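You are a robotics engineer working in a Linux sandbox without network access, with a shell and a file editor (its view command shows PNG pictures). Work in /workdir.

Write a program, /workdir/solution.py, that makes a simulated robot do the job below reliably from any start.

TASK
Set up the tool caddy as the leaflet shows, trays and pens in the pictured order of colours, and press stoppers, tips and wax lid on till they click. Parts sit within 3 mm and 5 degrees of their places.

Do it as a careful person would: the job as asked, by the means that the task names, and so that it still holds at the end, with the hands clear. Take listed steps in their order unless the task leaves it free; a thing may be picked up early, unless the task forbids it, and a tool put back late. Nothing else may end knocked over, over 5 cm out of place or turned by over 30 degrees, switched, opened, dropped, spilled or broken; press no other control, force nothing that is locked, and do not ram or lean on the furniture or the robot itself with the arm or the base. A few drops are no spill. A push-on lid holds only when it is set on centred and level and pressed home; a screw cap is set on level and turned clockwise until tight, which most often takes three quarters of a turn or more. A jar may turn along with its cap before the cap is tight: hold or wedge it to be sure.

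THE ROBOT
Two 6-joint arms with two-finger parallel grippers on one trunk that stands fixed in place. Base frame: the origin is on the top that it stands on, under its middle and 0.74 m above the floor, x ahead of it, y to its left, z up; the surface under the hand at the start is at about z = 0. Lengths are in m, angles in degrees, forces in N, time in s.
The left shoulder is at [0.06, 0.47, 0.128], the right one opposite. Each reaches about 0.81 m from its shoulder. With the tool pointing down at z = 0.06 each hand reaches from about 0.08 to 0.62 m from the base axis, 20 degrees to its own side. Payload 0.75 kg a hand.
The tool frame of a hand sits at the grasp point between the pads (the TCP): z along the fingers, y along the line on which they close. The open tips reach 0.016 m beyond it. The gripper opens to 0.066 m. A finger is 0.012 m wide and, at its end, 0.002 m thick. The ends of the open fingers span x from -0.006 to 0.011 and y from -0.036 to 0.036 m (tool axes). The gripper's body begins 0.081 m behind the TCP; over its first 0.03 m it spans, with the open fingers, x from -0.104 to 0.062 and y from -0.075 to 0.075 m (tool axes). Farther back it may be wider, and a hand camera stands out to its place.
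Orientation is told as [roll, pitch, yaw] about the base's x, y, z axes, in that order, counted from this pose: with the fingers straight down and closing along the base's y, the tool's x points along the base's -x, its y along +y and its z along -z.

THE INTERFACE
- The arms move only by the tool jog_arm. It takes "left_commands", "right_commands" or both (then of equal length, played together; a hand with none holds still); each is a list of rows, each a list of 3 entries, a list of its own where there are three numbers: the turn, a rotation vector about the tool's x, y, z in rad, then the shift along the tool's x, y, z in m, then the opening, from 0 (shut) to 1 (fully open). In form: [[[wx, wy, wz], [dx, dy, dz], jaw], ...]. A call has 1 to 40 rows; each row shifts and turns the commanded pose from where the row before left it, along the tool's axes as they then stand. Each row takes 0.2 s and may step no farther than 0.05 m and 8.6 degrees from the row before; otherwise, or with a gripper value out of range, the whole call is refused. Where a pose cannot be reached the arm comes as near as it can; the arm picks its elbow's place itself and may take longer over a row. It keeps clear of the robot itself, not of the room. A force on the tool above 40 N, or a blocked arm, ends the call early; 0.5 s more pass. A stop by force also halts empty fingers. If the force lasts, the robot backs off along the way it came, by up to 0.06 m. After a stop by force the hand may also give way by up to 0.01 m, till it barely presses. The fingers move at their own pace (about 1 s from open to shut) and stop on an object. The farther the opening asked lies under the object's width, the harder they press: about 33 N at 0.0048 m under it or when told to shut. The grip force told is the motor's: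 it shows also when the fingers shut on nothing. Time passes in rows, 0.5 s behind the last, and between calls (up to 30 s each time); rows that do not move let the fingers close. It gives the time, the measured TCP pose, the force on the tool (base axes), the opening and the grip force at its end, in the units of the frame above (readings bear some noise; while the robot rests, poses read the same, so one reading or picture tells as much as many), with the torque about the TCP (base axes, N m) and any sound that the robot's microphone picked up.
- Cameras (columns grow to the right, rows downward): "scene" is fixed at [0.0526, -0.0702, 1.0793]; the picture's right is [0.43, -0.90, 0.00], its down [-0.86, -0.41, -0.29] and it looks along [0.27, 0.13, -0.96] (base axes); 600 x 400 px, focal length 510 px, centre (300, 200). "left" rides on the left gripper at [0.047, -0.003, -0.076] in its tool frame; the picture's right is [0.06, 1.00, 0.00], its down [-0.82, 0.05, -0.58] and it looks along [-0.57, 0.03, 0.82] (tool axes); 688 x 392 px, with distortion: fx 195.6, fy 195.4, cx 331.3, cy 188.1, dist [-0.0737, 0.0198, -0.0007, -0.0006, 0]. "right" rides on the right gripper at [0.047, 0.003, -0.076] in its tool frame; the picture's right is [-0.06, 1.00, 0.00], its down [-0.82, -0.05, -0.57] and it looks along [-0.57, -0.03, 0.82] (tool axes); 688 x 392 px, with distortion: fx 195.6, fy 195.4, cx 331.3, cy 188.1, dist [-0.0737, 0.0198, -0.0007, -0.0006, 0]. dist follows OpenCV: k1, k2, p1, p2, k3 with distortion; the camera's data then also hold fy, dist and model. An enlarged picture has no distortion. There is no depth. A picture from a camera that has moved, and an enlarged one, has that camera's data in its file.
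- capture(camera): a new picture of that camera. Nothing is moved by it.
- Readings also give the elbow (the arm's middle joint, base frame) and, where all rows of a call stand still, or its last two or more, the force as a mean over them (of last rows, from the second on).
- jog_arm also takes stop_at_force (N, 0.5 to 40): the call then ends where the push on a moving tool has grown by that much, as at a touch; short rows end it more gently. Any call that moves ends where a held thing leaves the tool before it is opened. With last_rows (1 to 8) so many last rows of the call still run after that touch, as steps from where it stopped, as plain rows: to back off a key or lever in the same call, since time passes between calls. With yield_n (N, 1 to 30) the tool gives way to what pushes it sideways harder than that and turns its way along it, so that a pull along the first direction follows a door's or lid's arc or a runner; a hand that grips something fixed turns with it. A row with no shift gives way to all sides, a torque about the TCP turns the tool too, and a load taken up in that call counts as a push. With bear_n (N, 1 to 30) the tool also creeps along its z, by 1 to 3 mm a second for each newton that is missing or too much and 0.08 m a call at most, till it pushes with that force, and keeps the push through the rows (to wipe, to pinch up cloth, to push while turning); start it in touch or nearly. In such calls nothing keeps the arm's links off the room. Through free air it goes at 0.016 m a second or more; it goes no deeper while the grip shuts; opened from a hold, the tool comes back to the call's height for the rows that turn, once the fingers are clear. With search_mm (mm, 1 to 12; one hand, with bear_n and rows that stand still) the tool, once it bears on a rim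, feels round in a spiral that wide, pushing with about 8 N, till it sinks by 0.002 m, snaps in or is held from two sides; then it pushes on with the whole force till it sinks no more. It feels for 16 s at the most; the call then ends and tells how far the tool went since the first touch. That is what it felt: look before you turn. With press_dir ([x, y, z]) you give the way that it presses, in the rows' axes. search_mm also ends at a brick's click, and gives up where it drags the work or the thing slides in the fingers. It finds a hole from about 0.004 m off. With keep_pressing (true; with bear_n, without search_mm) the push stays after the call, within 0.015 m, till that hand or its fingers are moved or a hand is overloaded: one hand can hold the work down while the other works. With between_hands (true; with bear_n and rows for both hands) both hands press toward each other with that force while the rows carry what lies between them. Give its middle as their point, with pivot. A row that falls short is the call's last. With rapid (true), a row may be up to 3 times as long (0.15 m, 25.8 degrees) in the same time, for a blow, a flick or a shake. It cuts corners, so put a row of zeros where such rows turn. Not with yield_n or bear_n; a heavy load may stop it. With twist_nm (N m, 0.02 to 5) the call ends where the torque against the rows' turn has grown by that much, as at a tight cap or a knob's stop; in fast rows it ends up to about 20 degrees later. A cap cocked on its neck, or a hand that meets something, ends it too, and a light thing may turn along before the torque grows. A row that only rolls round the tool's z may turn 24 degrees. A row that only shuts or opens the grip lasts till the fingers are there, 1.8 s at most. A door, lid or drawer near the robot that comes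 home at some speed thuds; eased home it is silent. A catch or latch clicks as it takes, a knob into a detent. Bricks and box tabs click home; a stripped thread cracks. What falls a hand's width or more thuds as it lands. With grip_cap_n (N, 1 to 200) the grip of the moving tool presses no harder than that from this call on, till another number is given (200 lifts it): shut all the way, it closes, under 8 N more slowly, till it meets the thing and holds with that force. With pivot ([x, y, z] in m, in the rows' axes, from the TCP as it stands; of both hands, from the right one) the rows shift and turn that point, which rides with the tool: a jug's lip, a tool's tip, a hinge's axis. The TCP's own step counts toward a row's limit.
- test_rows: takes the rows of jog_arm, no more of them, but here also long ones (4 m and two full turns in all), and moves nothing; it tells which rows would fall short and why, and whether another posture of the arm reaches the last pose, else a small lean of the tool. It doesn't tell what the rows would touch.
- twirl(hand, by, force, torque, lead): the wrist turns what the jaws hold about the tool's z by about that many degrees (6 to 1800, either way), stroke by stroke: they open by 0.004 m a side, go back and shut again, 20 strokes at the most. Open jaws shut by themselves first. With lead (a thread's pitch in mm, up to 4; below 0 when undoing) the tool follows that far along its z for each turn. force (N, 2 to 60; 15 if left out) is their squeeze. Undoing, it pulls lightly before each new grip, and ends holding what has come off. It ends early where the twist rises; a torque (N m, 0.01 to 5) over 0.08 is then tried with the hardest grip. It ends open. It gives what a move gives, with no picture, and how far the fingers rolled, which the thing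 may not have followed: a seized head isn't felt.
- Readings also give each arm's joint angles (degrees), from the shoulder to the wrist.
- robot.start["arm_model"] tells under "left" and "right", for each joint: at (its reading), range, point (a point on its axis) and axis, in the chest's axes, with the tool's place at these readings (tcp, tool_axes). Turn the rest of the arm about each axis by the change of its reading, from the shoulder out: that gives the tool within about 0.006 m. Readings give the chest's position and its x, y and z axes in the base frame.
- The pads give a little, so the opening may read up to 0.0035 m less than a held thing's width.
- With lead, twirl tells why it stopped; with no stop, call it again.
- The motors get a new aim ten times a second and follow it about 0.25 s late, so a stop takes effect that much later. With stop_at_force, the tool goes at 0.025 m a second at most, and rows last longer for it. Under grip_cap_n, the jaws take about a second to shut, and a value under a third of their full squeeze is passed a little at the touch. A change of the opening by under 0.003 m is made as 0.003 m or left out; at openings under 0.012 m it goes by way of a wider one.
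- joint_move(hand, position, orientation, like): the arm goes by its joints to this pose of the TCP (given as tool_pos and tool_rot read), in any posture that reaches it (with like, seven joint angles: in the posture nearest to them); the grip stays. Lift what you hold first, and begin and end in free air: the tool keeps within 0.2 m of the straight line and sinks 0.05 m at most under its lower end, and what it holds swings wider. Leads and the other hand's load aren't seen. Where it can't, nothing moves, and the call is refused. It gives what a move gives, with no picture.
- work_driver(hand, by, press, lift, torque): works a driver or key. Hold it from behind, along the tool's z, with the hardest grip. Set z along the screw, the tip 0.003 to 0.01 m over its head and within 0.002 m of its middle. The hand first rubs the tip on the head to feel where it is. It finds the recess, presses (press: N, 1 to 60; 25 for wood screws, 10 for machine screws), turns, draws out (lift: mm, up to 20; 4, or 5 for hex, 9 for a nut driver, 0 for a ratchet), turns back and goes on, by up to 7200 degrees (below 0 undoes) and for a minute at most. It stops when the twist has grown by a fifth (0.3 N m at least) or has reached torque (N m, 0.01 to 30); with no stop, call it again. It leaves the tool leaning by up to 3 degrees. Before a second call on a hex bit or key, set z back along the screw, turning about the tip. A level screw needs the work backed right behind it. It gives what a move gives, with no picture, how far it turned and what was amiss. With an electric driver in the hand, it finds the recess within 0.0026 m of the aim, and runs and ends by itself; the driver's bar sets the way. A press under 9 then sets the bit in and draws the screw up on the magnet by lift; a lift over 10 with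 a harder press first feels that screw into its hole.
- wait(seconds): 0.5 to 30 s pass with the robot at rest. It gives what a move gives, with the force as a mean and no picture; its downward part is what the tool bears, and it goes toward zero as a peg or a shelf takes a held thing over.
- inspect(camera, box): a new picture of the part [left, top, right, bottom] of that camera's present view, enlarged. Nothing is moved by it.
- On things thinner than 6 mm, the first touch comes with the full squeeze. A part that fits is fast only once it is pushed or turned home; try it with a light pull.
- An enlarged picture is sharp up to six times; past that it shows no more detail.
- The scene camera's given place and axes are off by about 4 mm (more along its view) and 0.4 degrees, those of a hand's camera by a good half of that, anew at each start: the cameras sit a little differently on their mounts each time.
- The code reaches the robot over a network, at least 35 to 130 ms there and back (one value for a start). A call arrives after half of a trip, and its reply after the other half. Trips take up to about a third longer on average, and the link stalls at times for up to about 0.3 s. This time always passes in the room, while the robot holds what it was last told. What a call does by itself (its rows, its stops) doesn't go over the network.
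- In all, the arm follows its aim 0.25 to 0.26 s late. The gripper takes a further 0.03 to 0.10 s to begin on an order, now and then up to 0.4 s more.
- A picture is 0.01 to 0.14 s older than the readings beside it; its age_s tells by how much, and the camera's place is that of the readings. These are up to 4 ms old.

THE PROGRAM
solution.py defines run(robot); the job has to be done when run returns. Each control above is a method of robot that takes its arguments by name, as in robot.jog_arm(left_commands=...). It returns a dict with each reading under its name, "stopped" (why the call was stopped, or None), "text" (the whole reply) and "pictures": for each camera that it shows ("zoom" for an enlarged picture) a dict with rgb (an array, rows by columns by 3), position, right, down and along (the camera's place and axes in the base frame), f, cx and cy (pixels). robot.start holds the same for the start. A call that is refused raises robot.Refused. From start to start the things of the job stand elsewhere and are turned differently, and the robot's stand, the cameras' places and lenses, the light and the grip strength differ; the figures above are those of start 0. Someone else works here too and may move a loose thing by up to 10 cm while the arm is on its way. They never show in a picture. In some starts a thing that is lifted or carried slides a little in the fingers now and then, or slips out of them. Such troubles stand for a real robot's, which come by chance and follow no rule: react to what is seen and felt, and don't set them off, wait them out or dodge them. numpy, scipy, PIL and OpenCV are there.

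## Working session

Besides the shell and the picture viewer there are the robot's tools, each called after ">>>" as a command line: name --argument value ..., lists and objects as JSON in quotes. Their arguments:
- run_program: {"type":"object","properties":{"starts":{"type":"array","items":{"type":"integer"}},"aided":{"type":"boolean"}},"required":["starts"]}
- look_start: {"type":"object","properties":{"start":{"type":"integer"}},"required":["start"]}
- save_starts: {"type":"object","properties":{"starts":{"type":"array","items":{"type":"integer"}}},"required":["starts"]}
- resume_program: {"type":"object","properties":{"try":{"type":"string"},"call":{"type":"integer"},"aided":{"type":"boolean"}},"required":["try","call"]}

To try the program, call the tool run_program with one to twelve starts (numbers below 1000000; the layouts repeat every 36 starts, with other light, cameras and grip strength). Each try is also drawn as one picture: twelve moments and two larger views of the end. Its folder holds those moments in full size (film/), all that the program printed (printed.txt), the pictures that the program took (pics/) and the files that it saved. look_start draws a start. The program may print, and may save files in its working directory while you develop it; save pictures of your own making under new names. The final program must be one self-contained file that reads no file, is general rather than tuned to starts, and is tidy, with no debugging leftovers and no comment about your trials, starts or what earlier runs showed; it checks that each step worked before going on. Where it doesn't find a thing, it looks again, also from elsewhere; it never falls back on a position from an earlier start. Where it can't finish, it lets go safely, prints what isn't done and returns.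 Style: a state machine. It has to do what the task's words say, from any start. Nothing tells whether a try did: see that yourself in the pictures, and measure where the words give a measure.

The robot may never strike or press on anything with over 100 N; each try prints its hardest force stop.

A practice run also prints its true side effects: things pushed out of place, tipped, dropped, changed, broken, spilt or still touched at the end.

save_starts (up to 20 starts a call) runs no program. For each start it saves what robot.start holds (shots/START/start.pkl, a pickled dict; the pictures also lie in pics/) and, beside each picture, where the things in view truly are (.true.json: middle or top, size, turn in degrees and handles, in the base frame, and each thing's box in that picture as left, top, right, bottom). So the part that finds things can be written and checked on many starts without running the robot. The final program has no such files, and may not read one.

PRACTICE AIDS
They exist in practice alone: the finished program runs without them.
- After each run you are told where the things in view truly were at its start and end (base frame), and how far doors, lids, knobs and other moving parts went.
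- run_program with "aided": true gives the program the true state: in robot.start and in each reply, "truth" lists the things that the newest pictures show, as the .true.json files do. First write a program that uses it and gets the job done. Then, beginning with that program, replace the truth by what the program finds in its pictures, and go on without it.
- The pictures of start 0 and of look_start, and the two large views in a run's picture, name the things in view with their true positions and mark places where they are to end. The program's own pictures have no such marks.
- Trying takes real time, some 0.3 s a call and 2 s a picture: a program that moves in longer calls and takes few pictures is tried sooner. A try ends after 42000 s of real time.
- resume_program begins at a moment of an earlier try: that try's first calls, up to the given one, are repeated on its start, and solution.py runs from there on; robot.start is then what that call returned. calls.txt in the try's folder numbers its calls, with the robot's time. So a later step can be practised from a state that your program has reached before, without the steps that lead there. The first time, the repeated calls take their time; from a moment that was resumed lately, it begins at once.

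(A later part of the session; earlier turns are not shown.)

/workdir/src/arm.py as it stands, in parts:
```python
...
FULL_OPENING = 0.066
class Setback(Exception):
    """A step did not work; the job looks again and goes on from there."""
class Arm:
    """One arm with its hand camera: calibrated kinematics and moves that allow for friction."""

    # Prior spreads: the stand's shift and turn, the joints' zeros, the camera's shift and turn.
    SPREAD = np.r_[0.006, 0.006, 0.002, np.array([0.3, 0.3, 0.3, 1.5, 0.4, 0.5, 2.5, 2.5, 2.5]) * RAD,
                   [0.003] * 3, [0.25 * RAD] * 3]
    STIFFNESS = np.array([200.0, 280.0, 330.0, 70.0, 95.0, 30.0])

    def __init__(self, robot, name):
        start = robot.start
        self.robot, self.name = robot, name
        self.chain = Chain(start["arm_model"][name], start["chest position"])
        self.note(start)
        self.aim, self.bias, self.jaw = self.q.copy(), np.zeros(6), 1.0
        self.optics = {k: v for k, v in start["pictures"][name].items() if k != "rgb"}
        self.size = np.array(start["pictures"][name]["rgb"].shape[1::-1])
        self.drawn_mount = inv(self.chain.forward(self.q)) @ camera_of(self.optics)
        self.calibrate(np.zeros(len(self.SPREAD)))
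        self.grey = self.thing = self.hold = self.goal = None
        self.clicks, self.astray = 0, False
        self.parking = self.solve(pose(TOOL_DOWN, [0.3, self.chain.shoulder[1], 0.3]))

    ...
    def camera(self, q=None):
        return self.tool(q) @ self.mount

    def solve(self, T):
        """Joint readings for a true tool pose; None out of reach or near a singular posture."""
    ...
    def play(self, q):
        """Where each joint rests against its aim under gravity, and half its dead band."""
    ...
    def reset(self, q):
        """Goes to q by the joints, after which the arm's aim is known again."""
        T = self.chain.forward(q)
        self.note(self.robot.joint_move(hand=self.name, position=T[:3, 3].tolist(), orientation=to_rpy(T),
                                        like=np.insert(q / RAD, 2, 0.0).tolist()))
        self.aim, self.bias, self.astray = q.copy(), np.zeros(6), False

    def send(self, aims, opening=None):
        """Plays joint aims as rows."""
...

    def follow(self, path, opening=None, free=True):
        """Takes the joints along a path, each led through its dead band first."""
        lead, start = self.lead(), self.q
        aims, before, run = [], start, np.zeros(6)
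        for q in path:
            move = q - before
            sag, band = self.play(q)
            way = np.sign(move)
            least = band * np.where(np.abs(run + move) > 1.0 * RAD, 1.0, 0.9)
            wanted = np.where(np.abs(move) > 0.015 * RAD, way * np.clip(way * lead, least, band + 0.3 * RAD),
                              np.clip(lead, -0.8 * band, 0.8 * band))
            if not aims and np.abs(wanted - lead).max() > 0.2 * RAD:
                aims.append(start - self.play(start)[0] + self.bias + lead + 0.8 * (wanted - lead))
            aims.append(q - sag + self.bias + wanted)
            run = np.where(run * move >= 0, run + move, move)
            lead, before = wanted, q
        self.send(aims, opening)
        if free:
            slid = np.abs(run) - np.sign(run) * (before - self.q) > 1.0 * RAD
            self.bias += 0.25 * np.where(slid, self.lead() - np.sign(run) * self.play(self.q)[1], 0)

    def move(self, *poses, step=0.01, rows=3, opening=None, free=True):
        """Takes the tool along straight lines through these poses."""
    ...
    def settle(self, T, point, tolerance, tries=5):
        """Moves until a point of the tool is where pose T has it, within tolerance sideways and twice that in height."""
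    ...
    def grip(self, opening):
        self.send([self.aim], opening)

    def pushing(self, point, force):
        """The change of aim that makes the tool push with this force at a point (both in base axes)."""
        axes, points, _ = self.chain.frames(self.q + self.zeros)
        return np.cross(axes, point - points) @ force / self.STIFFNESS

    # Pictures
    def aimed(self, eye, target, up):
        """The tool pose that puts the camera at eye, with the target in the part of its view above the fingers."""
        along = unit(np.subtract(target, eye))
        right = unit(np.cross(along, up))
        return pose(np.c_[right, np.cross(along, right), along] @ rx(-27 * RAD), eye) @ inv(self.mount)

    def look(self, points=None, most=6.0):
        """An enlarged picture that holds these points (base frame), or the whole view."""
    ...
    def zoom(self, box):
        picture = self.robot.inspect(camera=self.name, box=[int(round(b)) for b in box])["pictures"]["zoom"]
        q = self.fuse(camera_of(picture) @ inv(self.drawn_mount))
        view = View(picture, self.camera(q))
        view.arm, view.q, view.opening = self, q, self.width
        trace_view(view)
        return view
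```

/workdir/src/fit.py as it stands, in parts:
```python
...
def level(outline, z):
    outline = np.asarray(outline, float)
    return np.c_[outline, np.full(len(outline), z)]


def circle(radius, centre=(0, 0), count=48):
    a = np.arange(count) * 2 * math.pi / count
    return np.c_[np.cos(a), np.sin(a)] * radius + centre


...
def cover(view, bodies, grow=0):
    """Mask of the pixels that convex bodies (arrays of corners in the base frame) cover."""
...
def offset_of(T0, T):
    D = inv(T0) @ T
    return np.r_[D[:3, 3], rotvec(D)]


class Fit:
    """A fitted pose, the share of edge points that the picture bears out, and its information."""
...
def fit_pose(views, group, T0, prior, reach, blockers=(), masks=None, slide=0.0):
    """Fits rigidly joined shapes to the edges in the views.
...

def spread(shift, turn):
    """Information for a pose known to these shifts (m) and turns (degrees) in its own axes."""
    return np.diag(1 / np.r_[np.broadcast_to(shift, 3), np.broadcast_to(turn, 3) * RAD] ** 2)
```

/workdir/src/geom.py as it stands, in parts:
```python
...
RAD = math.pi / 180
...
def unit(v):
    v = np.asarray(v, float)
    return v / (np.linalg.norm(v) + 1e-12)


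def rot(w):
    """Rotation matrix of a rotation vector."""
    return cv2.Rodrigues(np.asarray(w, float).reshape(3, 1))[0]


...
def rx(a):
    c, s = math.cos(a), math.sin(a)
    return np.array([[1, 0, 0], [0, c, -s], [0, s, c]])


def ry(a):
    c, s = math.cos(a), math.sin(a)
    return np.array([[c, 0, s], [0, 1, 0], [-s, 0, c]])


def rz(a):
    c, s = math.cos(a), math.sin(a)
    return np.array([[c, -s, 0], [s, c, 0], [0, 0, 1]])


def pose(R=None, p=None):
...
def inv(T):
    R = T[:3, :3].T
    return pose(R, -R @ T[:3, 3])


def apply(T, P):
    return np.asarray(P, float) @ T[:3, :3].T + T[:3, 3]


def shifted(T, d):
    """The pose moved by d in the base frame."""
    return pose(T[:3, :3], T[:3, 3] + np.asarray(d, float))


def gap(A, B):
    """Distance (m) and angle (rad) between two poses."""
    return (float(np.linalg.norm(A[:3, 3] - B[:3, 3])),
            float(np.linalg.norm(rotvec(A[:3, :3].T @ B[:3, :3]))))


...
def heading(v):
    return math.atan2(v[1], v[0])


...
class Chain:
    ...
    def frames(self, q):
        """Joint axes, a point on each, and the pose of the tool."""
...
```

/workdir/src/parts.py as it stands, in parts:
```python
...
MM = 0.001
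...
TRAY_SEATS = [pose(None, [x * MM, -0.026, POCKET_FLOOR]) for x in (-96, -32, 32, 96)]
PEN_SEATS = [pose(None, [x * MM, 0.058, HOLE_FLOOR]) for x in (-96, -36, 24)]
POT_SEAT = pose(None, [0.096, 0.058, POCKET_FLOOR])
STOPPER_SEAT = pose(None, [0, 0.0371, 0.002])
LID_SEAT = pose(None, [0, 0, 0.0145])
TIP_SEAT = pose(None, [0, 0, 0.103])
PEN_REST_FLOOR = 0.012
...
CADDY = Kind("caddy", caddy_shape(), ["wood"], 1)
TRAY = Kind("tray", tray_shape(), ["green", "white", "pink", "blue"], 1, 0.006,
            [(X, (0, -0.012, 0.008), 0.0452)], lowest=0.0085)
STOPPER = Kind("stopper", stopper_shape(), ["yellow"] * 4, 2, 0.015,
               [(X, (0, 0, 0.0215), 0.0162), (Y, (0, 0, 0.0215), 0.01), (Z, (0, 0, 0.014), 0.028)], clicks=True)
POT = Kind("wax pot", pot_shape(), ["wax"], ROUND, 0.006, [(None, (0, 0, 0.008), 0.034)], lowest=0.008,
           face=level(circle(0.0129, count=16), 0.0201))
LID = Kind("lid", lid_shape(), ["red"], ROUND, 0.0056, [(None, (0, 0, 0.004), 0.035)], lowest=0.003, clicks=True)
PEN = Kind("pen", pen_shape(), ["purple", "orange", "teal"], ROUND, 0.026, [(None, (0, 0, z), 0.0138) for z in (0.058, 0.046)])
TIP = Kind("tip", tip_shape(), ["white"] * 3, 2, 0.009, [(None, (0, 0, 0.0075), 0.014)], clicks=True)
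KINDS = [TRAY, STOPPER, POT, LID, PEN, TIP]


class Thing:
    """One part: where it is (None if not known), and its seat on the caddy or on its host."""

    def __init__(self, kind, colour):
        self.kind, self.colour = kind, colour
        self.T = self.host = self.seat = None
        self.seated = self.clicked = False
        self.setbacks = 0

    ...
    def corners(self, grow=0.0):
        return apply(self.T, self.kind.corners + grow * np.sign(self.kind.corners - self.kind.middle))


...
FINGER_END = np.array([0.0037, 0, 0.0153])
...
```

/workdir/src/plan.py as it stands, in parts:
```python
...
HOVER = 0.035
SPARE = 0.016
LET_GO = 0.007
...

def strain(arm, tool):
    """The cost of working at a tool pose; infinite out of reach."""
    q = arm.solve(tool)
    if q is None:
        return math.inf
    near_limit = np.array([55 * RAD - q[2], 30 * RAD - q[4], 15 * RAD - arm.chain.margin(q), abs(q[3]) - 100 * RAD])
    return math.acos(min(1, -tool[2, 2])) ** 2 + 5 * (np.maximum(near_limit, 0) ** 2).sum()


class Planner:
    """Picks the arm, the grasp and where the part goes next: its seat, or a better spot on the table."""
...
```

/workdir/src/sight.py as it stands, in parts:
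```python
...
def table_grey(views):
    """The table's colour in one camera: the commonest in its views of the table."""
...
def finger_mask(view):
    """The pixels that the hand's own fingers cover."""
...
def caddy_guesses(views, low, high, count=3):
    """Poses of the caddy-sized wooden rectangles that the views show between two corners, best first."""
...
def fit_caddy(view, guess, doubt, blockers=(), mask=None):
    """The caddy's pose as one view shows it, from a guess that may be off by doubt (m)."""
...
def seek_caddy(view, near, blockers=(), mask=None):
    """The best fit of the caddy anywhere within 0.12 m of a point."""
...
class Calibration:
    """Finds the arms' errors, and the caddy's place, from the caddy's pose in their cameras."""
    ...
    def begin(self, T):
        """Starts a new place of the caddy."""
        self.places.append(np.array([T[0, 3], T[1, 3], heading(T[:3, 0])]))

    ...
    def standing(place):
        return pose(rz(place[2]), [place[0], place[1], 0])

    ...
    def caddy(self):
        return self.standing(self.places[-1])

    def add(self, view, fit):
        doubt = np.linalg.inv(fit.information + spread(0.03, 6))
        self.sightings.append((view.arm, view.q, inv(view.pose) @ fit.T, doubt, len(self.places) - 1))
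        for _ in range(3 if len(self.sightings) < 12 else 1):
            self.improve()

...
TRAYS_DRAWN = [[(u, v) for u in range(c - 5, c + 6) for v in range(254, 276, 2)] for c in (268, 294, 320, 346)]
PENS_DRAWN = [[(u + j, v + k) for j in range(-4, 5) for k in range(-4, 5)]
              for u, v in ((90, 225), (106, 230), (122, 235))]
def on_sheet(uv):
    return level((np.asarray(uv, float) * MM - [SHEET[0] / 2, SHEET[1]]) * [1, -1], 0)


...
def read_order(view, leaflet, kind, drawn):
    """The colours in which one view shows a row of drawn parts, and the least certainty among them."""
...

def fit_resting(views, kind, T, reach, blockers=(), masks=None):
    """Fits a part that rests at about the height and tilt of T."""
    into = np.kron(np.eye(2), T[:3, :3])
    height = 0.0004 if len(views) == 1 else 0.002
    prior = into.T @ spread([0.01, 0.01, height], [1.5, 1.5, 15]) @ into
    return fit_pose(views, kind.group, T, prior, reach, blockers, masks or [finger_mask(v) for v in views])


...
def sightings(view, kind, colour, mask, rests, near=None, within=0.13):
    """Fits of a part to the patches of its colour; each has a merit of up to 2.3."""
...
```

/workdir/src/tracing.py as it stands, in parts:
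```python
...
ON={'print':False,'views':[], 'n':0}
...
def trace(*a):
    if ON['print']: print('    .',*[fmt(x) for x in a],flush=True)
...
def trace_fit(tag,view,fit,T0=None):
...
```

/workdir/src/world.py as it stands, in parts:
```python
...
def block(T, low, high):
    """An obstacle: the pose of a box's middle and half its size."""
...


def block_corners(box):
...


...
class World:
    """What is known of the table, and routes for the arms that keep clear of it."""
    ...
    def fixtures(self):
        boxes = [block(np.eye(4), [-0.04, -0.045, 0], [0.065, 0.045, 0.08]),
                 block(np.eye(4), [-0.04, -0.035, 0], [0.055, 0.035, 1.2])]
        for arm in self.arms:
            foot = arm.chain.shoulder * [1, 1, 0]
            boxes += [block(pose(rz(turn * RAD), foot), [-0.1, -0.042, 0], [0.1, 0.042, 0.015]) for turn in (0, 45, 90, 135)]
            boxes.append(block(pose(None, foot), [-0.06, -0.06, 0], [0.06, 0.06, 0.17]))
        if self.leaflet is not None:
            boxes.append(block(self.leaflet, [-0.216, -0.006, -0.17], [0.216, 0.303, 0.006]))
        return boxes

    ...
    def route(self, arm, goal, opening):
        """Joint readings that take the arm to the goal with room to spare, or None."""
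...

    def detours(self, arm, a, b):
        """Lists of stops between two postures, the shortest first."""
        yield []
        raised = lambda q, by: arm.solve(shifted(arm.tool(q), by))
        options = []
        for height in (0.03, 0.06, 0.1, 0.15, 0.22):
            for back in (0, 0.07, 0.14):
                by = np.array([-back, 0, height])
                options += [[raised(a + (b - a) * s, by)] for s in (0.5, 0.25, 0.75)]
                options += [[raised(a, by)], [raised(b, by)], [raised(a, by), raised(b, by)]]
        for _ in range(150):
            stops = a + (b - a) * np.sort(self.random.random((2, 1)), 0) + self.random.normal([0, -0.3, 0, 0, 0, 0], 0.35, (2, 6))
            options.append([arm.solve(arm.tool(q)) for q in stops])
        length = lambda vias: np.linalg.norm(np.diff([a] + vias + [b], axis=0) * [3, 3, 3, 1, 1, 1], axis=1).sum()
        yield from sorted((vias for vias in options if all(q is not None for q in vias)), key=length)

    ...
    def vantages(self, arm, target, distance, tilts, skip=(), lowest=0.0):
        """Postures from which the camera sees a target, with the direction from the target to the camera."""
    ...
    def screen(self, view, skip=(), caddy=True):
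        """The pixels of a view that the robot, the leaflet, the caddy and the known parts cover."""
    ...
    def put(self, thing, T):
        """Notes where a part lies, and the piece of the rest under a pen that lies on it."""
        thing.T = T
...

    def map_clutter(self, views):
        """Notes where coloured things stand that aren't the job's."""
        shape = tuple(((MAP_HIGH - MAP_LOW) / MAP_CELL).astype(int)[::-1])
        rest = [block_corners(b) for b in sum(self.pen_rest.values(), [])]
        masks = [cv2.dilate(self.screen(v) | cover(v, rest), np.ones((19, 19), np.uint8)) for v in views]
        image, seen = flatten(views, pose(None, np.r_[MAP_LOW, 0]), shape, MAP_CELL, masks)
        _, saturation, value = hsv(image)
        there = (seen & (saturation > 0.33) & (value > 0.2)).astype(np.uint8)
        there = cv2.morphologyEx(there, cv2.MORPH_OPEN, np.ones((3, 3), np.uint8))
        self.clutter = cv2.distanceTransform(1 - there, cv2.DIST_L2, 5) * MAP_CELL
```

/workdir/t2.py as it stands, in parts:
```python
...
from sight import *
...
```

```bash
cd /workdir && cat runs/014_start2/solution.py; echo -----; cat t1.py; echo ----; cat t4.py; echo ----; cat t5.py; echo; tail -5 runs/017_start0/calls.txt; head -c 600 runs/014_start2/calls.txt
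```

```text
import sys,time; sys.path.insert(0,'/workdir')
from dev import *
from arm import *
from parts import *
def aimed(arm,eye,target,up):
    z=unit(np.asarray(target,float)-eye); x=unit(np.cross(z,up)); R=np.c_[x,np.cross(z,x),z]
    return pose(R@rx(-27*RAD),eye)@inv(arm.mount)
def run(robot):
    rng=np.random.default_rng(1); t0=time.time()
    arms=[Arm(robot,'left'),Arm(robot,'right')]
    c=[t for t in robot.start['truth'] if t['name']=='tool caddy'][0]
    C=pose(rz(c['yaw']*RAD),c['centre'][:2]+[0]); log=dict(C=C,start={k:v for k,v in robot.start.items()},views=[])
    park=[a.solve(pose(TOOL_DOWN,[0.33,a.chain.shoulder[1],0.3])) for a in arms]
    for a,q in zip(arms,park): a.reset(q)
    def keep(tag,v):
        log['views'].append(dict(tag=tag,h=v.arm.name,q=v.q,opening=v.opening,pic=dict(rgb=v.rgb,f=v.f,cx=v.centre[0]+.5,cy=v.centre[1]+.5)))
    for a,qp in zip(arms,park):
        y=0.33 if a.name=='left' else -0.25
        for ex,tx in ((0.2,0.06),(0.27,0.25),(0.38,0.43),(0.45,0.61)):
            q=a.solve(aimed(a,np.array([ex,y,0.39]),[tx,y,0],X))
            if q is None: print('no',a.name,ex); continue
            a.follow([q,q]); print(np.round(q/RAD),a.tool()[:3,3])
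            for l in (20,214,408): keep('survey',a.zoom([l,0,l+260,148]))
        q=a.solve(aimed(a,np.array([0.25,-a.chain.side*0.17,0.40]),[0.56,0.05,0.10],Z))
        if q is not None: a.follow([q,q]); keep('leaf',a.zoom([150,0,510,205]))
        qs=[]
        while len(qs)<60:
            tilt=rng.uniform(0,50)*RAD; az=rng.uniform(-180,180)*RAD
            d=np.array([math.sin(tilt)*math.cos(az),math.sin(tilt)*math.sin(az),math.cos(tilt)])
            T=aimed(a,C[:3,3]+d*rng.uniform(0.24,0.36),C[:3,3],rz(rng.uniform(-3.2,3.2))@X)
            q=a.solve(T)
            if q is None: continue
            body=apply(T,[[x,y,z] for x in(-.104,.062) for y in(-.075,.075) for z in (-.081,-.2)]+[[0,0,.016]])
            if body[:,2].min()<0.12 or (body[:,0]-0.58*np.minimum(body[:,2],.3)).max()>0.39 or body[:,0].min()<0.1: continue
            qs.append(q)
        ch=[qs[0]]
        while len(ch)<7: ch.append(max(qs,key=lambda q:min(np.linalg.norm((q-p)*[2,2,1,1,1,.5]) for p in ch)))
        for q in sorted(ch,key=lambda q:q[5]):
            a.follow([q,q]); keep('cal',a.look(apply(C,CADDY.corners*[1.2,1.3,1])))
        a.follow([qp])
    pickle.dump(log,open('log.pkl','wb')); print(time.time()-t0)
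-----
from replay import *
from sight import *
import time
out={}
for s in (2,3,4,5,7):
    L,arms,views=load_log(f'runs/014_start{s}/log.pkl'); t0=time.time()
    G=[]
    for a in arms.values():
        mine=[v for v in views if v.arm is a and v.tag=='survey']
        a.grey=table_grey(mine)
        g=caddy_guesses(mine,(0.05,-0.5),(0.65,0.6)); G+=g
        print(s,a.name,a.grey.round(0),[(round(b,2),T[:2,3].round(2).tolist(),round(heading(T[:3,0])/RAD)) for b,T in g])
    print('   true',L['C'][:2,3],heading(L['C'][:3,0])/RAD,time.time()-t0); t0=time.time()
    guess=max(G,key=lambda g:g[0])[1]; cal=Calibration(list(arms.values())); sc=[]
    for v in views:
        if v.tag!='cal': continue
        refresh([v]); fit=Fit(guess); how='f'
        if sum(x[0] is v.arm for x in cal.sightings): fit=fit_caddy(v,cal.caddy,0.02)
        if fit.score<0.8: fit=seek_caddy(v,guess[:3,3]); how='s'
        sc.append(f'{how}{fit.score:.2f}')
        if fit.score>0.75:
            if not cal.places: cal.begin(fit.T)
            cal.add(v,fit)
    E=np.array([offset_of(cal.caddy,a.camera(q)@seen) for a,q,seen,_,_ in cal.sightings])
    print('   ',*sc,round(time.time()-t0,1)); print('    rms',(np.sqrt((E**2).mean(0))*np.r_[[1000]*3,[1/RAD]*3]).round(2),cal.places[-1]*[1,1,1/RAD],[(a.zeros/RAD).round(1) for a in arms.values()])
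    out[s]=dict(err={n:a.errors for n,a in arms.items()},grey={n:a.grey for n,a in arms.items()},caddy=cal.caddy)
pickle.dump(out,open('cal3.pkl','wb'))
----
from shapes_dev import *
from t3 import grav
out=pickle.load(open('cal.pkl','rb'))
def hat(v): return np.array([[0,-v[2],v[1]],[v[2],0,-v[0]],[-v[1],v[0],0]])
def solve(D,R,sag=True):
    n=18; sd=np.r_[[.002,.002,.0005,.001,.001,.01],np.tile(np.r_[np.array([1.5,.5,.5,2.5,2,2])*RAD,[.0025]*3,[.25*RAD]*3,np.array([0,.2,.2,.3,.3,0])*RAD*sag+1e-7],2)]
    def pred(x,r):
        i=6+n*(r['h']=='right'); p=x[i:i+n]
        return inv(D['ch'][r['h']].forward(r['q']+p[:6]+p[12:]*r['tau'])@nudged(D['mount'][r['h']],p[6:12]))@nudged(D['C'],x[:6])
    x=np.zeros(len(sd))
    for r in D['res']: r['tau']=grav(D['ch'][r['h']],r['q'])
    for it in range(5):
        H=np.diag(1/sd**2); g=-H@x; chi=[]
        for r in R:
            e=offset_of(r['obs'],pred(x,r)); J=np.zeros((6,len(x))); i=6+n*(r['h']=='right')
            for k in list(range(6))+list(range(i,i+n)):
                y=x.copy(); y[k]+=1e-5; J[:,k]=(offset_of(r['obs'],pred(y,r))-e)/1e-5
            cov=np.linalg.inv(r['info'])+J[:,i:i+6]@J[:,i:i+6].T*(0.04*RAD)**2
            W=np.linalg.inv(cov); c=e@W@e; chi.append(c); W=W/(1+c/20 if it>1 else 1)
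            H+=J.T@W@J; g-=J.T@W@e
        x+=np.linalg.solve(H,g)
    E=np.array([offset_of(r['obs'],pred(x,r)) for r in D['res']])
    return x,np.sqrt(np.diag(np.linalg.inv(H))),E,np.array(chi)
for s,D in out.items():
    for sag in (0,1):
        x,sd,E,chi=solve(D,D['res'],sag)
        print(s,'sag',sag,'rms',(np.sqrt((E**2).mean(0))*np.r_[[1000]*3,[1/RAD]*3]).round(2),'chi',np.percentile(chi,[50,90,100]).round(1),'caddy',(x[:6]*np.r_[[1000]*3,[1/RAD]*3]).round(2))
        for i in (6,24): print('    ',(x[i:i+6]/RAD).round(2),(x[i+6:i+9]*1000).round(1),(x[i+9:i+12]/RAD).round(2),(x[i+12:i+18]/RAD).round(2))
        if sag==0: D['x']=x
    x,sd,E,chi=solve(D,D['res'][::6],0); print('  few views: rms',(np.sqrt((E**2).mean(0))*np.r_[[1000]*3,[1/RAD]*3]).round(2),(sd[6:12]/RAD).round(2),(sd[12:15]*1000).round(2))
pickle.dump(out,open('cal2.pkl','wb'))
----
from t2 import *
from world import *
ims=[]
for s in (7,5):
    L,arms,views=prepared(s); w=World(list(arms.values()))
    V=[v for v in views if v.tag=='survey' and v.inside(v.project(np.array([0.03,0,0.03])),20)]
    for v in V[:2]:
        im=cv2.convertScaleAbs(v.rgb,alpha=1.5)
        for r,z,c in ((0.047,0,(255,0,0)),(0.047,0.028,(255,0,0)),(0.03,0.07,(255,255,0)),(0.016,0.10,(0,255,0)),(0.016,0.14,(0,255,0))):
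            cv2.polylines(im,[v.project(level(circle(r,(0,0)),z)).astype(np.int32)],True,c,1)
        ims.append(im)
sheet(ims,'v/a.png',2,600)

126 167.6 s jog_arm
127 168.8 s jog_arm
128 170.1 s jog_arm
129 171.3 s jog_arm
130 173.0 s jog_arm
1 1.8 s joint_move
2 3.5 s joint_move
3 9.7 s jog_arm
4 9.8 s inspect
5 9.8 s inspect
6 9.9 s inspect
7 11.5 s jog_arm
8 11.6 s inspect
9 11.6 s inspect
10 11.7 s inspect
11 13.5 s jog_arm
12 13.5 s inspect
13 13.6 s inspect
14 13.7 s inspect
15 15.3 s jog_arm
16 15.3 s inspect
17 15.4 s inspect
18 15.5 s inspect
19 17.6 s jog_arm
20 17.7 s inspect
21 19.9 s jog_arm
22 20.0 s inspect
23 22.0 s jog_arm
24 22.0 s inspect
25 26.4 s jog_arm
26 26.5 s inspect
27 28.6 s jog_arm
28 28.7 s inspect
29 32.1 s jog_arm
30 32.1 s inspect
31 36.9 s jog_arm
32 37.0 s inspect
33 39.0 s jog_arm
34 39.0 s inspe
```

```bash
cd /workdir && python - <<'EOF'
import re
def sub(path,a,b,count=1):
    s=open(path).read(); assert a in s,(path,a[:50]); open(path,'w').write(s.replace(a,b,count))
sub('src/fit.py','''def spread(shift, turn):
    """Information for a pose known to these shifts (m) and turns (degrees) in its own axes."""
    return np.diag(1 / np.r_[np.broadcast_to(shift, 3), np.broadcast_to(turn, 3) * RAD] ** 2)''',
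'''def spread(shift, turn, frame=np.eye(4)):
    """Information for a pose of which a frame is known to these shifts (m) and turns (degrees) in its own axes."""
    into = np.kron(np.eye(2), frame[:3, :3].T)
    into[:3, 3:] = frame[:3, :3].T @ np.cross(np.eye(3), frame[:3, 3]).T
    return into.T @ np.diag(1 / np.r_[np.broadcast_to(shift, 3), np.broadcast_to(turn, 3) * RAD] ** 2) @ into''')
sub('src/sight.py','''    into = np.kron(np.eye(2), T[:3, :3])
    height = 0.0004 if len(views) == 1 else 0.002
    prior = into.T @ spread([0.01, 0.01, height], [1.5, 1.5, 15]) @ into
''','''    prior = spread([0.01, 0.01, height], [1.5, 1.5, 15], pose(T[:3, :3].T, kind.middle))
''')
sub('src/sight.py','def fit_resting(views, kind, T, reach, blockers=(), masks=None):','def fit_resting(views, kind, T, reach, blockers=(), masks=None, height=0.0004):')
sub('src/world.py','''        boxes = [block(np.eye(4), [-0.04, -0.045, 0], [0.065, 0.045, 0.08]),
                 block(np.eye(4), [-0.04, -0.035, 0], [0.055, 0.035, 1.2])]
''','''        boxes = [block(pose(rz(turn * RAD)), [-0.051, -0.021, 0], [0.051, 0.021, 0.033]) for turn in (0, 45, 90, 135)]
        boxes += [block(np.eye(4), [-0.034, -0.034, 0], [0.034, 0.034, 0.095]),
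                  block(np.eye(4), [-0.022, -0.022, 0], [0.022, 0.022, 1.2])]
''')
sub('src/world.py','''    def detours(self, arm, a, b):''','''    def travel(self, arm, goal, opening=None):
        """Takes an arm to a posture, after the other one has been parked."""
        for other in self.arms:
            if other is not arm:
                self.park(other)
        self.drive(arm, goal, opening)

    def park(self, arm):
        if np.abs(arm.q - arm.parking).max() > 5 * RAD:
            self.drive(arm, arm.parking, None)

    def drive(self, arm, goal, opening):
        path = None if goal is None else self.route(arm, goal, max(arm.width, opening or 0))
        if path is None:
            raise Setback("there is no free way")
        arm.follow(path + [goal], opening)

    def detours(self, arm, a, b):''')
sub('src/world.py','''    def map_clutter(self, views):''','''    def put_caddy(self, T):
        """Notes where the caddy stands, with what is seated on it."""
        for thing in self.things:
            if thing.seated:
                thing.T = T @ inv(self.caddy) @ thing.T
        self.caddy = T

    def place_of(self, thing):
        """The pose that a part is to have."""
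        return (thing.host.T if thing.host else self.caddy) @ thing.seat

    def bodies(self, skip=()):
        """The shapes and poses of the caddy and what is seated on it."""
        return [(CADDY.shape, self.caddy)] + [(t.kind.shape, t.T) for t in self.things if t.seated and t not in skip]

    def map_clutter(self, views):''')
EOF
cat > src/look.py <<'EOF'
from plan import *

# ------------------------------------------------------------ looking about

SWEEP = [(0.2, 0.06), (0.27, 0.25), (0.38, 0.43), (0.45, 0.61)]
GOOD_FIT, GOOD_MERIT = 0.62, 1.55


class Lookout:
    """Takes the hand cameras where they can see, and keeps the world up to date."""

    def __init__(self, world):
        self.world, self.arms = world, world.arms
        self.calibration = Calibration(self.arms)
        self.sweeps = 0

    def sweep(self):
        """Pictures of the whole table from high above; each sweep stands a little elsewhere."""
        views, aside = [], (0, 0.06, -0.06)[self.sweeps % 3]
        self.sweeps += 1
        for arm in self.arms:
            y = (0.33 if arm.name == "left" else -0.25) + aside
            for eye, target in SWEEP:
                q = arm.solve(arm.aimed([eye, y, 0.39], [target, y, 0], X))
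                if q is not None:
                    self.world.travel(arm, q, None if arm.thing else FULL_OPENING)
                    views += [arm.zoom([left, 0, left + 260, 148]) for left in (20, 214, 408)]
            if arm.grey is None:
                arm.grey = table_grey([v for v in views if v.arm is arm])
        return views

    def watch(self, target, distance, tilts, skip=(), cost=None, arms=None):
        """Takes a camera to where it sees the target, by the least cost; gives that arm."""
        options = []
        for arm in arms or [a for a in self.arms if a.thing] or self.arms:
            found, roomy = self.world.vantages(arm, target, distance, tilts, skip, 0.07)
            options += [(np.abs(q - arm.q) @ [0.4, 0.3, 0.3, 0.1, 0.1, 0.06] + 0.3 * strain(arm, arm.tool(q))
                         + (cost(arm, way) if cost else 0), arm, q, roomy) for q, way in found]
        for _, arm, q, roomy in sorted(options, key=lambda o: o[0]):
            if roomy(q):
                self.world.travel(arm, q)
                return arm
        raise Setback("no camera can get a view there")

    # The caddy

    def rough_caddy(self, views):
        """Where the views of a sweep show the caddy."""
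        score, T = max((g for arm in self.arms for g in caddy_guesses([v for v in views if v.arm is arm], (0.05, -0.5), (0.65, 0.6), 1)),
                       key=lambda g: g[0])
        trace("rough caddy", score, T[:2, 3] * 1000)
        if score < 0.45:
            raise Setback("the caddy is not in sight")
        return T

    def calibrate(self, arm, distances, lowest, count):
        """Looks at the caddy from postures that differ as much as they can, and learns the arm's errors."""
        world, calibration = self.world, self.calibration
        options = []
        for distance in distances:
            found, roomy = world.vantages(arm, apply(world.caddy, [0, 0, 0.04]), distance, (0, 15, 30, 45), (), lowest)
            options += [q for q, _ in found]
        known = [q for a, q, *_ in calibration.sightings if a is arm]
        chosen = []
        while options and len(chosen) < count:
            apart = np.linalg.norm((np.array(options)[:, None] - (known + chosen or [arm.q])) * [2, 2, 1, 1, 1, 0.5], axis=2).min(1)
            q = options.pop(int(np.argmax(apart)))
            if roomy(q):
                chosen.append(q)
        for q in sorted(chosen, key=lambda q: q[5] * (1 if arm.q[5] < 0 else -1)):
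            world.travel(arm, q)
            view = arm.look(apply(world.caddy, CADDY.corners * [1.25, 1.35, 1]))
            mask = cover(view, [block_corners(b) for b in world.fixtures()[-1:]]) | finger_mask(view)
            fit = fit_caddy(view, world.caddy, 0.02, mask=mask) if calibration.places else Fit(world.caddy)
            if fit.score < 0.8:
                fit = max(fit, seek_caddy(view, world.caddy[:3, 3], mask=mask), key=lambda f: f.score)
            trace_fit("calibrate", view, fit, world.caddy)
            if fit.score > 0.75:
                if not calibration.places or calibration.moved(view, fit):
                    calibration.begin(fit.T)
                calibration.add(view, fit)
                world.caddy = calibration.caddy

    def calibrated(self, least):
        return all(sum(s[0] is arm for s in self.calibration.sightings) >= least for arm in self.arms)

    def caddy_in(self, view, doubt):
        """The caddy as a close view shows it, past the parts on it and in the hand."""
        world, arm = self.world, view.arm
        blockers = world.bodies()[1:] + ([(arm.thing.kind.shape, arm.tool(view.q) @ arm.hold)] if arm.thing else [])
        prior = spread([doubt, doubt, 0.001], [0.4, 0.4, doubt * 500])
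        fit = fit_pose([view], CADDY.group, world.caddy, prior, doubt + 0.002, blockers, [finger_mask(view)])
        trace_fit("caddy", view, fit, world.caddy)
        return fit

    def find_caddy(self):
        """Looks for the caddy round where it last stood."""
        world = self.world
        for distance in (0.34, 0.4, 0.28):
            arm = self.watch(apply(world.caddy, [0, 0, 0.16]), distance - 0.14, (0, 15, 30), cost=lambda arm, way: world.random.random())
            view = arm.look(apply(pose(None, world.caddy[:3, 3]), level(circle(0.24, count=8), 0)))
            fit = seek_caddy(view, world.caddy[:3, 3])
            trace_fit("find caddy", view, fit, world.caddy)
            if fit.score > GOOD_FIT:
                world.put_caddy(Calibration.standing([fit.T[0, 3], fit.T[1, 3], heading(fit.T[:3, 0])]))
                return
        raise Setback("the caddy is not in sight")

    # The leaflet

    def find_leaflet(self, views):
        for view in views:
            view.pose = view.arm.camera(view.q)
        T, score = find_leaflet([v for v in views if v.pose[0, 3] > 0.3])
        trace("leaflet", score, T[:3, 3] * 1000)
        if score < 0.4:
            raise Setback("the leaflet is not in sight")
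        self.world.leaflet = T

    def read_orders(self):
        """The colours of the trays and of the pens as the leaflet shows them, from left to right."""
        leaflet, used = self.world.leaflet, []
        row = apply(leaflet, on_sheet([(40, 200), (385, 200), (385, 297), (40, 297)]))
        best = {TRAY: (None, 0.0), PEN: (None, 0.0)}
        for _ in range(5):
            arm = self.watch(row.mean(0), 0.3, (15, 30, 45, 60), cost=lambda arm, way: 4 * (
                1 - way @ leaflet[:3, 2]) + sum(max(0, way @ w - 0.9) * 20 for w in used))
            view = arm.look(row)
            used.append(unit(view.pose[:3, 3] - row.mean(0)))
            for kind, drawn in ((TRAY, TRAYS_DRAWN), (PEN, PENS_DRAWN)):
                best[kind] = max(best[kind], read_order(view, leaflet, kind, drawn), key=lambda o: o[1])
            trace("orders", view.number, *best.values())
            if all(sure > 0.8 for _, sure in best.values()):
                break
        if any(sure < 0.2 for _, sure in best.values()):
            raise Setback("the leaflet's colours can't be read")
        return best[TRAY][0], best[PEN][0]

    # The parts

    def find_parts(self, views):
        """Notes where the views of a sweep show the parts that aren't seated."""
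        world = self.world
        loose = [t for t in world.things if not t.seated]
        masks = [world.screen(v, loose) for v in views]
        for kind, colour in dict.fromkeys((t.kind, t.colour) for t in loose):
            fits = [f for v, mask in zip(views, masks) for f in sightings(v, kind, colour, mask, kind.rests[:1])]
            found = []
            for fit in sorted(fits, key=lambda f: -f.merit):
                middle = apply(fit.T, kind.middle)
                if fit.merit > GOOD_MERIT and on_table(middle) and all(np.linalg.norm(middle - m) > 0.025 for _, m in found):
                    found.append((fit, middle))
            trace("found", kind.name, colour, *[f"{f.merit:.2f}@{m[0]:.3f},{m[1]:.3f}" for f, m in found])
            for thing, best in itertools.zip_longest([t for t in loose if (t.kind, t.colour) == (kind, colour)], found):
                if thing:
                    world.put(thing, best and best[0].T)

    def examine(self, thing):
        """Takes a close look at a loose part; if it has gone, a wider one round its place."""
        world, kind = self.world, thing.kind
        size = np.linalg.norm(kind.half)
        for distance, within in ((0.15 + size, 0.02), (0.3, 0.14), (0.15 + size, 0.02)):
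            middle = thing.middle
            arm = self.watch(middle + 0.012 * Z, distance, (0, 15, 30), [thing])
            view = arm.look(middle + level(circle(size + within, count=8), 0))
            fits = sightings(view, kind, thing.colour, world.screen(view, [thing]), kind.rests, middle, within)
            fit = max(fits, key=lambda f: f.merit, default=None)
            trace("examine", thing.name, view.number, *[f.merit for f in fits])
            if fit and fit.merit > GOOD_MERIT:
                trace_fit("examine " + thing.name, view, fit, thing.T)
                world.put(thing, fit.T)
                if within < 0.1:
                    return True
            elif within > 0.1:
                break
        return False

    def lying(self, arm, thing):
        """Fits a part that lies under the open hand."""
        view = arm.look(thing.corners(0.008))
        fit = fit_resting([view], thing.kind, thing.T, 0.003, height=0.001)
        trace_fit("lying " + thing.name, view, fit, thing.T)
        return fit

    def held(self, arm, view=None):
        """Measures how the hand holds its part."""
        kind = arm.thing.kind
        view = view or arm.look(apply(arm.tool() @ arm.hold, kind.corners * 1.2))
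        tool = arm.tool(view.q)
        pads = inv(arm.hold) @ pose(None, FINGER_END)
        prior = spread([0.004, 0.001, 0.004], [4, 8, 4], pads)
        fit = fit_pose([view], kind.group, tool @ arm.hold, prior, 0.002, masks=[finger_mask(view)])
        if fit.score < 0.8:
            for turn in (0, -12, 12, -25, 25):
                guess = tool @ arm.hold @ pads @ pose(ry(turn * RAD)) @ inv(pads)
                other = fit_pose([view], kind.group, guess, prior, 0.004, masks=[finger_mask(view)], slide=0.008)
                fit = other if other.score > fit.score + 0.05 else fit
        trace_fit("held " + arm.thing.name, view, fit, tool @ arm.hold)
        if fit.score < GOOD_FIT - 0.1:
            raise Setback("it doesn't sit in the hand as it should")
        arm.hold = inv(tool) @ fit.T

    def seat_in(self, view, thing):
        """Measures the part that a held part goes on."""
        host, arm = thing.host, view.arm
        blockers = self.world.bodies([host]) + [(thing.kind.shape, arm.tool(view.q) @ arm.hold)]
        prior = spread(0.0006, [1.5, 1.5, 0.6] if host.kind is PEN else 0.6)
        fit = fit_pose([view], host.kind.group, host.T, prior, 0.003, blockers, [finger_mask(view)])
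        trace_fit("host " + host.name, view, fit, host.T)
        if fit.score < GOOD_FIT - 0.1:
            raise Setback(f"the {host.name} isn't as it should be")
        host.T = fit.T

    def seated(self, view, thing):
        """Fits a part at its place."""
        blockers = self.world.bodies([thing])
        fit = fit_pose([view], thing.kind.group, thing.T, spread([0.001, 0.001, 0.003], 3), 0.003, blockers, [finger_mask(view)])
        trace_fit("seated " + thing.name, view, fit, self.world.place_of(thing))
        return fit


def on_table(point):
    return -0.03 < point[0] < 0.75 and abs(point[1]) < 0.65
EOF
cat > src/job.py <<'EOF'
from look import *

# ------------------------------------------------------------------ the job

MOST_SETBACKS = 8


class Job:
    """The state machine: each state does one step, checks it, and gives the next state."""

    def __init__(self, robot):
        self.arms = [Arm(robot, "left"), Arm(robot, "right")]
        self.world = World(self.arms)
        self.lookout = Lookout(self.world)
        self.views = self.thing = self.grasp = self.target = None
        self.to_seat = False

    @property
    def arm(self):
        return self.grasp.arm

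    # Getting ready

    def start(self):
        for arm in self.arms:
            arm.reset(arm.parking)
        return self.survey

    def survey(self):
        self.views = self.lookout.sweep()
        self.world.caddy = self.lookout.rough_caddy(self.views)
        return self.calibrate

    def calibrate(self):
        for arm in self.arms[::-1]:
            self.lookout.calibrate(arm, (0.36, 0.42), 0.29, 4)
        if not self.lookout.calibrated(2):
            raise Setback("the caddy can't be made out")
        self.lookout.find_leaflet(self.views)
        for arm in self.arms:
            self.lookout.calibrate(arm, (0.22, 0.3), 0.12, 4)
        if not self.lookout.calibrated(5):
            raise Setback("the caddy can't be made out")
        self.lookout.find_leaflet(self.views)
        trace("zeros", *[a.zeros / RAD for a in self.arms], "caddy", self.world.caddy[:2, 3] * 1000)
        return self.read_leaflet

    def read_leaflet(self):
        tray_colours, pen_colours = self.lookout.read_orders()
        trays = [Thing(TRAY, colour, seat) for colour, seat in zip(tray_colours, TRAY_SEATS)]
        pens = [Thing(PEN, colour, seat) for colour, seat in zip(pen_colours, PEN_SEATS)]
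        pot = Thing(POT, "wax", POT_SEAT)
        self.world.things = (trays + [Thing(STOPPER, "yellow", STOPPER_SEAT, tray) for tray in trays]
                             + [pot, Thing(LID, "red", LID_SEAT, pot)]
                             + pens + [Thing(TIP, "white", TIP_SEAT, pen) for pen in pens])
        self.lookout.find_parts(self.views)
        self.world.map_clutter(self.views)
        self.views = None
        return self.choose

    # One part after the other

    def choose(self):
        self.thing = next((t for t in self.world.things if not t.seated), None)
        return self.locate if self.thing else self.finish

    def locate(self):
        if self.thing.T is None or not self.lookout.examine(self.thing):
            self.lookout.find_parts(self.lookout.sweep())
            raise Setback("it was not where it was thought to be")
        return self.plan

    def plan(self):
        choice = Planner(self.world, self.thing).choose(self.world.place_of(self.thing))
        if choice is None:
            raise Setback("no grasp takes it to its place")
        self.grasp, self.target, self.to_seat = choice
        trace("plan", self.arm.name, self.to_seat, (self.thing.T @ self.grasp.G)[2, :3], (self.target @ self.grasp.G)[2, :3])
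        return self.pick

    def pick(self):
        thing, grasp, arm = self.thing, self.grasp, self.arm
        self.world.travel(arm, arm.solve(shifted(thing.T @ grasp.G, HOVER * Z)), grasp.width + SPARE)
        fit = self.lookout.lying(arm, thing)
        if fit.score < GOOD_FIT or gap(fit.T, thing.T)[0] > 0.006:
            raise Setback("it has moved")
        thing.T = fit.T
        tool = thing.T @ grasp.G
        arm.move(shifted(tool, 0.012 * Z))
        arm.settle(tool, FINGER_END, 0.0008, 3)
        arm.grip(max(0.0, grasp.width - 0.012))
        trace("width", arm.width * 1000, arm.reply[arm.name + "_grip_force"])
        if not -0.005 < arm.width - grasp.width < 0.002:
            raise Setback("the fingers didn't close on it")
        arm.thing, arm.hold = thing, inv(arm.tool()) @ thing.T
        arm.move(shifted(tool, HOVER * Z))
        self.lookout.held(arm)
        return self.carry if self.to_seat else self.set_down

    def set_down(self):
        arm = self.arm
        self.world.travel(arm, arm.solve(shifted(self.target, HOVER * Z) @ inv(arm.hold)))
        self.lookout.held(arm)
        tool = self.target @ inv(arm.hold)
        arm.settle(shifted(tool, 0.004 * Z), FINGER_END, 0.001, 2)
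        arm.move(tool, free=False)
        self.let_go(HOVER)
        return self.locate

    def let_go(self, rise):
        arm = self.arm
        self.thing.T = arm.tool() @ arm.hold
        arm.grip(self.grasp.width + LET_GO)
        arm.thing = None
        arm.move(shifted(arm.tool(), rise * Z))

    def aim(self):
        """The part's pose in its seat, in the turn that is nearest to the planned one."""
        seat, turns = self.world.place_of(self.thing), self.thing.kind.turns
        options = [seat @ pose(rz(2 * math.pi * k / turns)) for k in range(turns)]
        self.target = min(options, key=lambda T: gap(T, self.target)[1])
        return self.target

    def carry(self):
        arm, kind = self.arm, self.thing.kind
        self.world.travel(arm, arm.solve(shifted(self.aim(), (kind.sink + 0.025) * Z) @ inv(arm.hold)))
        return self.align

    def align(self):
        arm, thing, world = self.arm, self.thing, self.world
        fit = self.lookout.caddy_in(arm.look(apply(world.caddy, CADDY.corners)), 0.003)
        if fit.score < GOOD_FIT:
            raise Setback("the caddy has moved")
        world.put_caddy(fit.T)
        arm.move(shifted(self.aim(), (thing.kind.sink + 0.012) * Z) @ inv(arm.hold))
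        view = arm.look(np.vstack([apply(arm.tool() @ arm.hold, thing.kind.corners * 1.2),
                                   apply(self.target, level(circle(0.035, count=8), thing.kind.sink))]))
        self.lookout.held(arm, view)
        fit = self.lookout.caddy_in(view, 0.001)
        if fit.score > GOOD_FIT:
            world.put_caddy(fit.T)
        if thing.host:
            self.lookout.seat_in(view, thing)
        return self.insert

    def miss(self):
        """Where the held part's foot is against its seat, in the seat's axes."""
        miss = offset_of(self.target, self.arm.tool() @ self.arm.hold)
        trace("miss", miss[:3] * 1000, miss[3:] / RAD, "force", self.arm.force)
        return miss

    def insert(self):
        arm, kind = self.arm, self.thing.kind
        first, *rest = [T @ inv(arm.hold) for T in entry(kind, self.aim(), inv(arm.hold))]
        foot = arm.hold[:3, 3]
        arm.move(shifted(first, 0.004 * Z))
        arm.settle(first, foot, 0.0006)
        for tool in rest:
            arm.move(tool, step=0.002, free=False)
            self.miss()
        return self.press

    def press(self):
        arm, kind = self.arm, self.thing.kind
        clicks = arm.clicks
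        for force in (6, 12, 18, 24, 28) if kind.clicks else (3, 6):
            arm.bear(shifted(self.target, (self.miss()[2] - 0.0015) * self.target[:3, 2]) @ inv(arm.hold),
                     arm.hold[:3, 3], -force * self.target[:3, 2])
            if arm.clicks > clicks or np.linalg.norm(arm.force) > 33:
                break
        self.miss()
        self.thing.clicked = arm.clicks > clicks
        arm.ease()
        self.miss()
        self.let_go(kind.sink + 0.03)
        return self.check

    def check(self):
        thing, world = self.thing, self.world
        arm = self.lookout.watch(thing.middle + 0.02 * Z, 0.16, (45, 60), [thing], arms=[self.arm])
        view = arm.look(np.vstack([thing.corners(0.025)]))
        fit = self.lookout.caddy_in(view, 0.002)
        if fit.score > GOOD_FIT:
            world.put_caddy(fit.T)
        thing.T = self.lookout.seated(view, thing).T
        thing.seated = True
        return self.choose

    def recover(self, why):
        print("setback:", self.thing and self.thing.name, why)
        return None

    def finish(self):
        for arm in self.arms:
            self.world.park(arm)
        return None


def run(robot):
    job = Job(robot)
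    state = job.start
    while state:
        try:
            state = state()
        except Setback as why:
            state = job.recover(why)
EOF
python - <<'EOF'
def sub(path,a,b,count=1):
    s=open(path).read(); assert a in s,(path,a[:50]); open(path,'w').write(s.replace(a,b,count))
sub('/workdir/src/parts.py','''    def __init__(self, kind, colour):
        self.kind, self.colour = kind, colour
        self.T = self.host = self.seat = None
''','''    def __init__(self, kind, colour, seat, host=None):
        self.kind, self.colour, self.seat, self.host = kind, colour, seat, host
        self.T = None
''')
sub('/workdir/src/parts.py','KINDS = [TRAY, STOPPER, POT, LID, PEN, TIP]\n','''ANY_WAY = range(0, 360, 12)
TRAY.rests = [(np.eye(3), 0.0, ANY_WAY)]
STOPPER.rests = [(rx(90 * RAD), 0.0, ANY_WAY)]
POT.rests = [(np.eye(3), 0.0, [0])]
LID.rests = [(np.eye(3), 0.0, [0])]
PEN.rests = [(rx(90 * RAD), PEN_REST_FLOOR, range(0, 360, 6))]
TIP.rests = [(ry(90 * RAD), 0.0, ANY_WAY)]
''')
sub('/workdir/src/sight.py','''    def add(self, view, fit):''','''    def moved(self, view, fit):
        """Whether a fit shows the caddy farther from its place than the arm's errors explain."""
        known = sum(s[0] is view.arm for s in self.sightings)
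        return gap(fit.T, self.caddy)[0] > (0.07, 0.04, 0.02, 0.012)[min(known, 3)]

    def add(self, view, fit):''')
sub('/workdir/src/arm.py','''    def follow(self, path, opening=None, free=True):
        """Takes the joints along a path, each led through its dead band first."""
        lead, start = self.lead(), self.q
''','''    def follow(self, path, opening=None, free=True, push=0.0):
        """Takes the joints along a path, each led through its dead band first; push is added to their aims."""
        lead, start = self.lead() - self.push, self.q
''')
sub('/workdir/src/arm.py','''                aims.append(start - self.play(start)[0] + self.bias + lead + 0.8 * (wanted - lead))
            aims.append(q - sag + self.bias + wanted)
''','''                aims.append(start - self.play(start)[0] + self.bias + lead + 0.8 * (wanted - lead) + self.push)
            aims.append(q - sag + self.bias + wanted + push)
''')
sub('/workdir/src/arm.py','''        self.send(aims, opening)
        if free:''','''        self.push = push
        self.send(aims, opening)
        if free:''')
sub('/workdir/src/arm.py','''    def pushing(self, point, force):
        """The change of aim that makes the tool push with this force at a point (both in base axes)."""
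        axes, points, _ = self.chain.frames(self.q + self.zeros)
        return np.cross(axes, point - points) @ force / self.STIFFNESS
''','''    def bear(self, T, point, force):
        """Heads for a pose, pushing with a force (base axes) at a point of the tool."""
        q = self.solve(T)
        if q is None:
            raise Setback("a push is out of reach")
        axes, points, tool = self.chain.frames(self.q + self.zeros)
        self.goal = T
        self.follow([q] * 4, free=False, push=np.cross(axes, apply(tool, point) - points) @ force / self.STIFFNESS)

    def ease(self):
        """Takes all push off the tool, where it stands."""
        self.push, self.goal = 0.0, self.tool()
        self.send([self.q - self.play(self.q)[0] + self.bias] * 2)
''')
sub('/workdir/src/arm.py','self.clicks, self.astray = 0, False','self.clicks, self.push, self.astray = 0, 0.0, False')
sub('/workdir/src/arm.py','self.aim, self.bias, self.astray = q.copy(), np.zeros(6), False','self.aim, self.bias, self.push, self.astray = q.copy(), np.zeros(6), 0.0, False')
sub('/workdir/src/plan.py','''def strain(arm, tool):''','''def entry(kind, seat, G):
    """The poses by which a part that is held at G goes into its seat.

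    What has no chamfer dips in with one edge first, slides up to the pocket's wall and is then levelled.
    """
    if kind not in (TRAY, POT):
        return [shifted(seat, h * seat[:3, 2]) for h in (kind.sink + 0.002, kind.sink - 0.002, 0.003)]
    ahead = Y if kind is TRAY else unit(np.cross(G[:3, 1], Z))
    ahead = -ahead if kind is POT and ahead @ G[:3, 2] < 0 else ahead
    edge, axis = ahead * kind.half[1], np.cross(Z, ahead)
    steps = ([(8, -4, 8.5), (8, -4, 2.5), (7, 0, 1.5), (3.5, 0.6, 0.5), (0, 0.3, 0)] if kind is TRAY else
             [(15, -4, 8.5), (15, -4, 3.5), (13, -0.3, 2.5), (0, 0, 0.5)])
    return [seat @ pose(rot(axis * tilt * RAD), edge + (on * ahead + up * Z) * MM) @ pose(None, -edge) for tilt, on, up in steps]


def strain(arm, tool):''')
EOF
cat > devrun.py <<'EOF'
"""dev harness: traces, checkpoints and resuming"""
import sys,os,pickle,glob,time,traceback,json
sys.path.insert(0,'/workdir/src')
import cv2; cv2.setNumThreads(1)
import tracing, job as J, parts
from job import *
np.set_printoptions(precision=2,suppress=True,linewidth=200)
class Proxy:
    def __init__(s,robot): s.r=robot; s.start=robot.start; s.n=0; s.t=robot.start.get('t',0); s.last=robot.start
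    def __getattr__(s,name):
        f=getattr(s.r,name)
        def call(**k):
            s.n+=1; r=f(**k)
            if 't' in r and 'left_tool_pos' in r: s.t=r['t']; s.last=r; s.moved=s.n
            if r.get('truth'): tracing.ON['truth']=r['truth']
            return r
        return call
NAMED={k:v for k,v in vars(parts).items() if isinstance(v,Kind)}
class Out(pickle.Pickler):
    def persistent_id(s,o):
        if isinstance(o,Proxy): return 'robot'
        if isinstance(o,Kind): return [k for k,v in NAMED.items() if v is o][0]
class In(pickle.Unpickler):
    robot=None
    def persistent_load(s,i): return s.robot if i=='robot' else NAMED[i]
def save(job,state,p):
    os.makedirs('states',exist_ok=True)
    for v in job.views or []: v.cache={}
    job.world.hands={}
    for a in job.arms: a.reply={k:v for k,v in a.reply.items() if k!='pictures'}
    Out(open(f'states/{p.n:04d}_{state.__name__}.pkl','wb')).dump((job,state.__name__,p.n,tracing.ON['n']))
def load(path,robot=None):
    u=In(open(path,'rb')); u.robot=robot; return u.load()
def run(robot):
    tracing.ON['print']=True; p=Proxy(robot); t0=time.time(); conf=json.load(open('/workdir/conf.json'))
    if conf.get('resume') and robot.start.get('t',1)>0:
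        job,name,p.n,tracing.ON['n']=load(conf['resume'],p); state=getattr(job,conf.get('state') or name)
        if conf.get('exec'): exec(conf['exec'])
    else: job=Job(p); state=job.start
    while state:
        save(job,state,p)
        print(f'[{p.n} t={p.t:.0f} real={time.time()-t0:.0f} cpu={time.process_time():.0f}] {state.__name__} {job.thing.name if job.thing else ""}',flush=True)
        if conf.get('stop') and eval(conf['stop']): break
        try: state=state()
        except Setback as why: state=job.recover(why)
EOF
cat > stub.py <<'EOF'
import sys; sys.path.insert(0,'/workdir')
from devrun import run
EOF
cp stub.py solution.py; echo '{"stop":"state==job.locate and job.thing.kind is STOPPER"}' > conf.json; python -c "import devrun"
```

```text
(no output)
```

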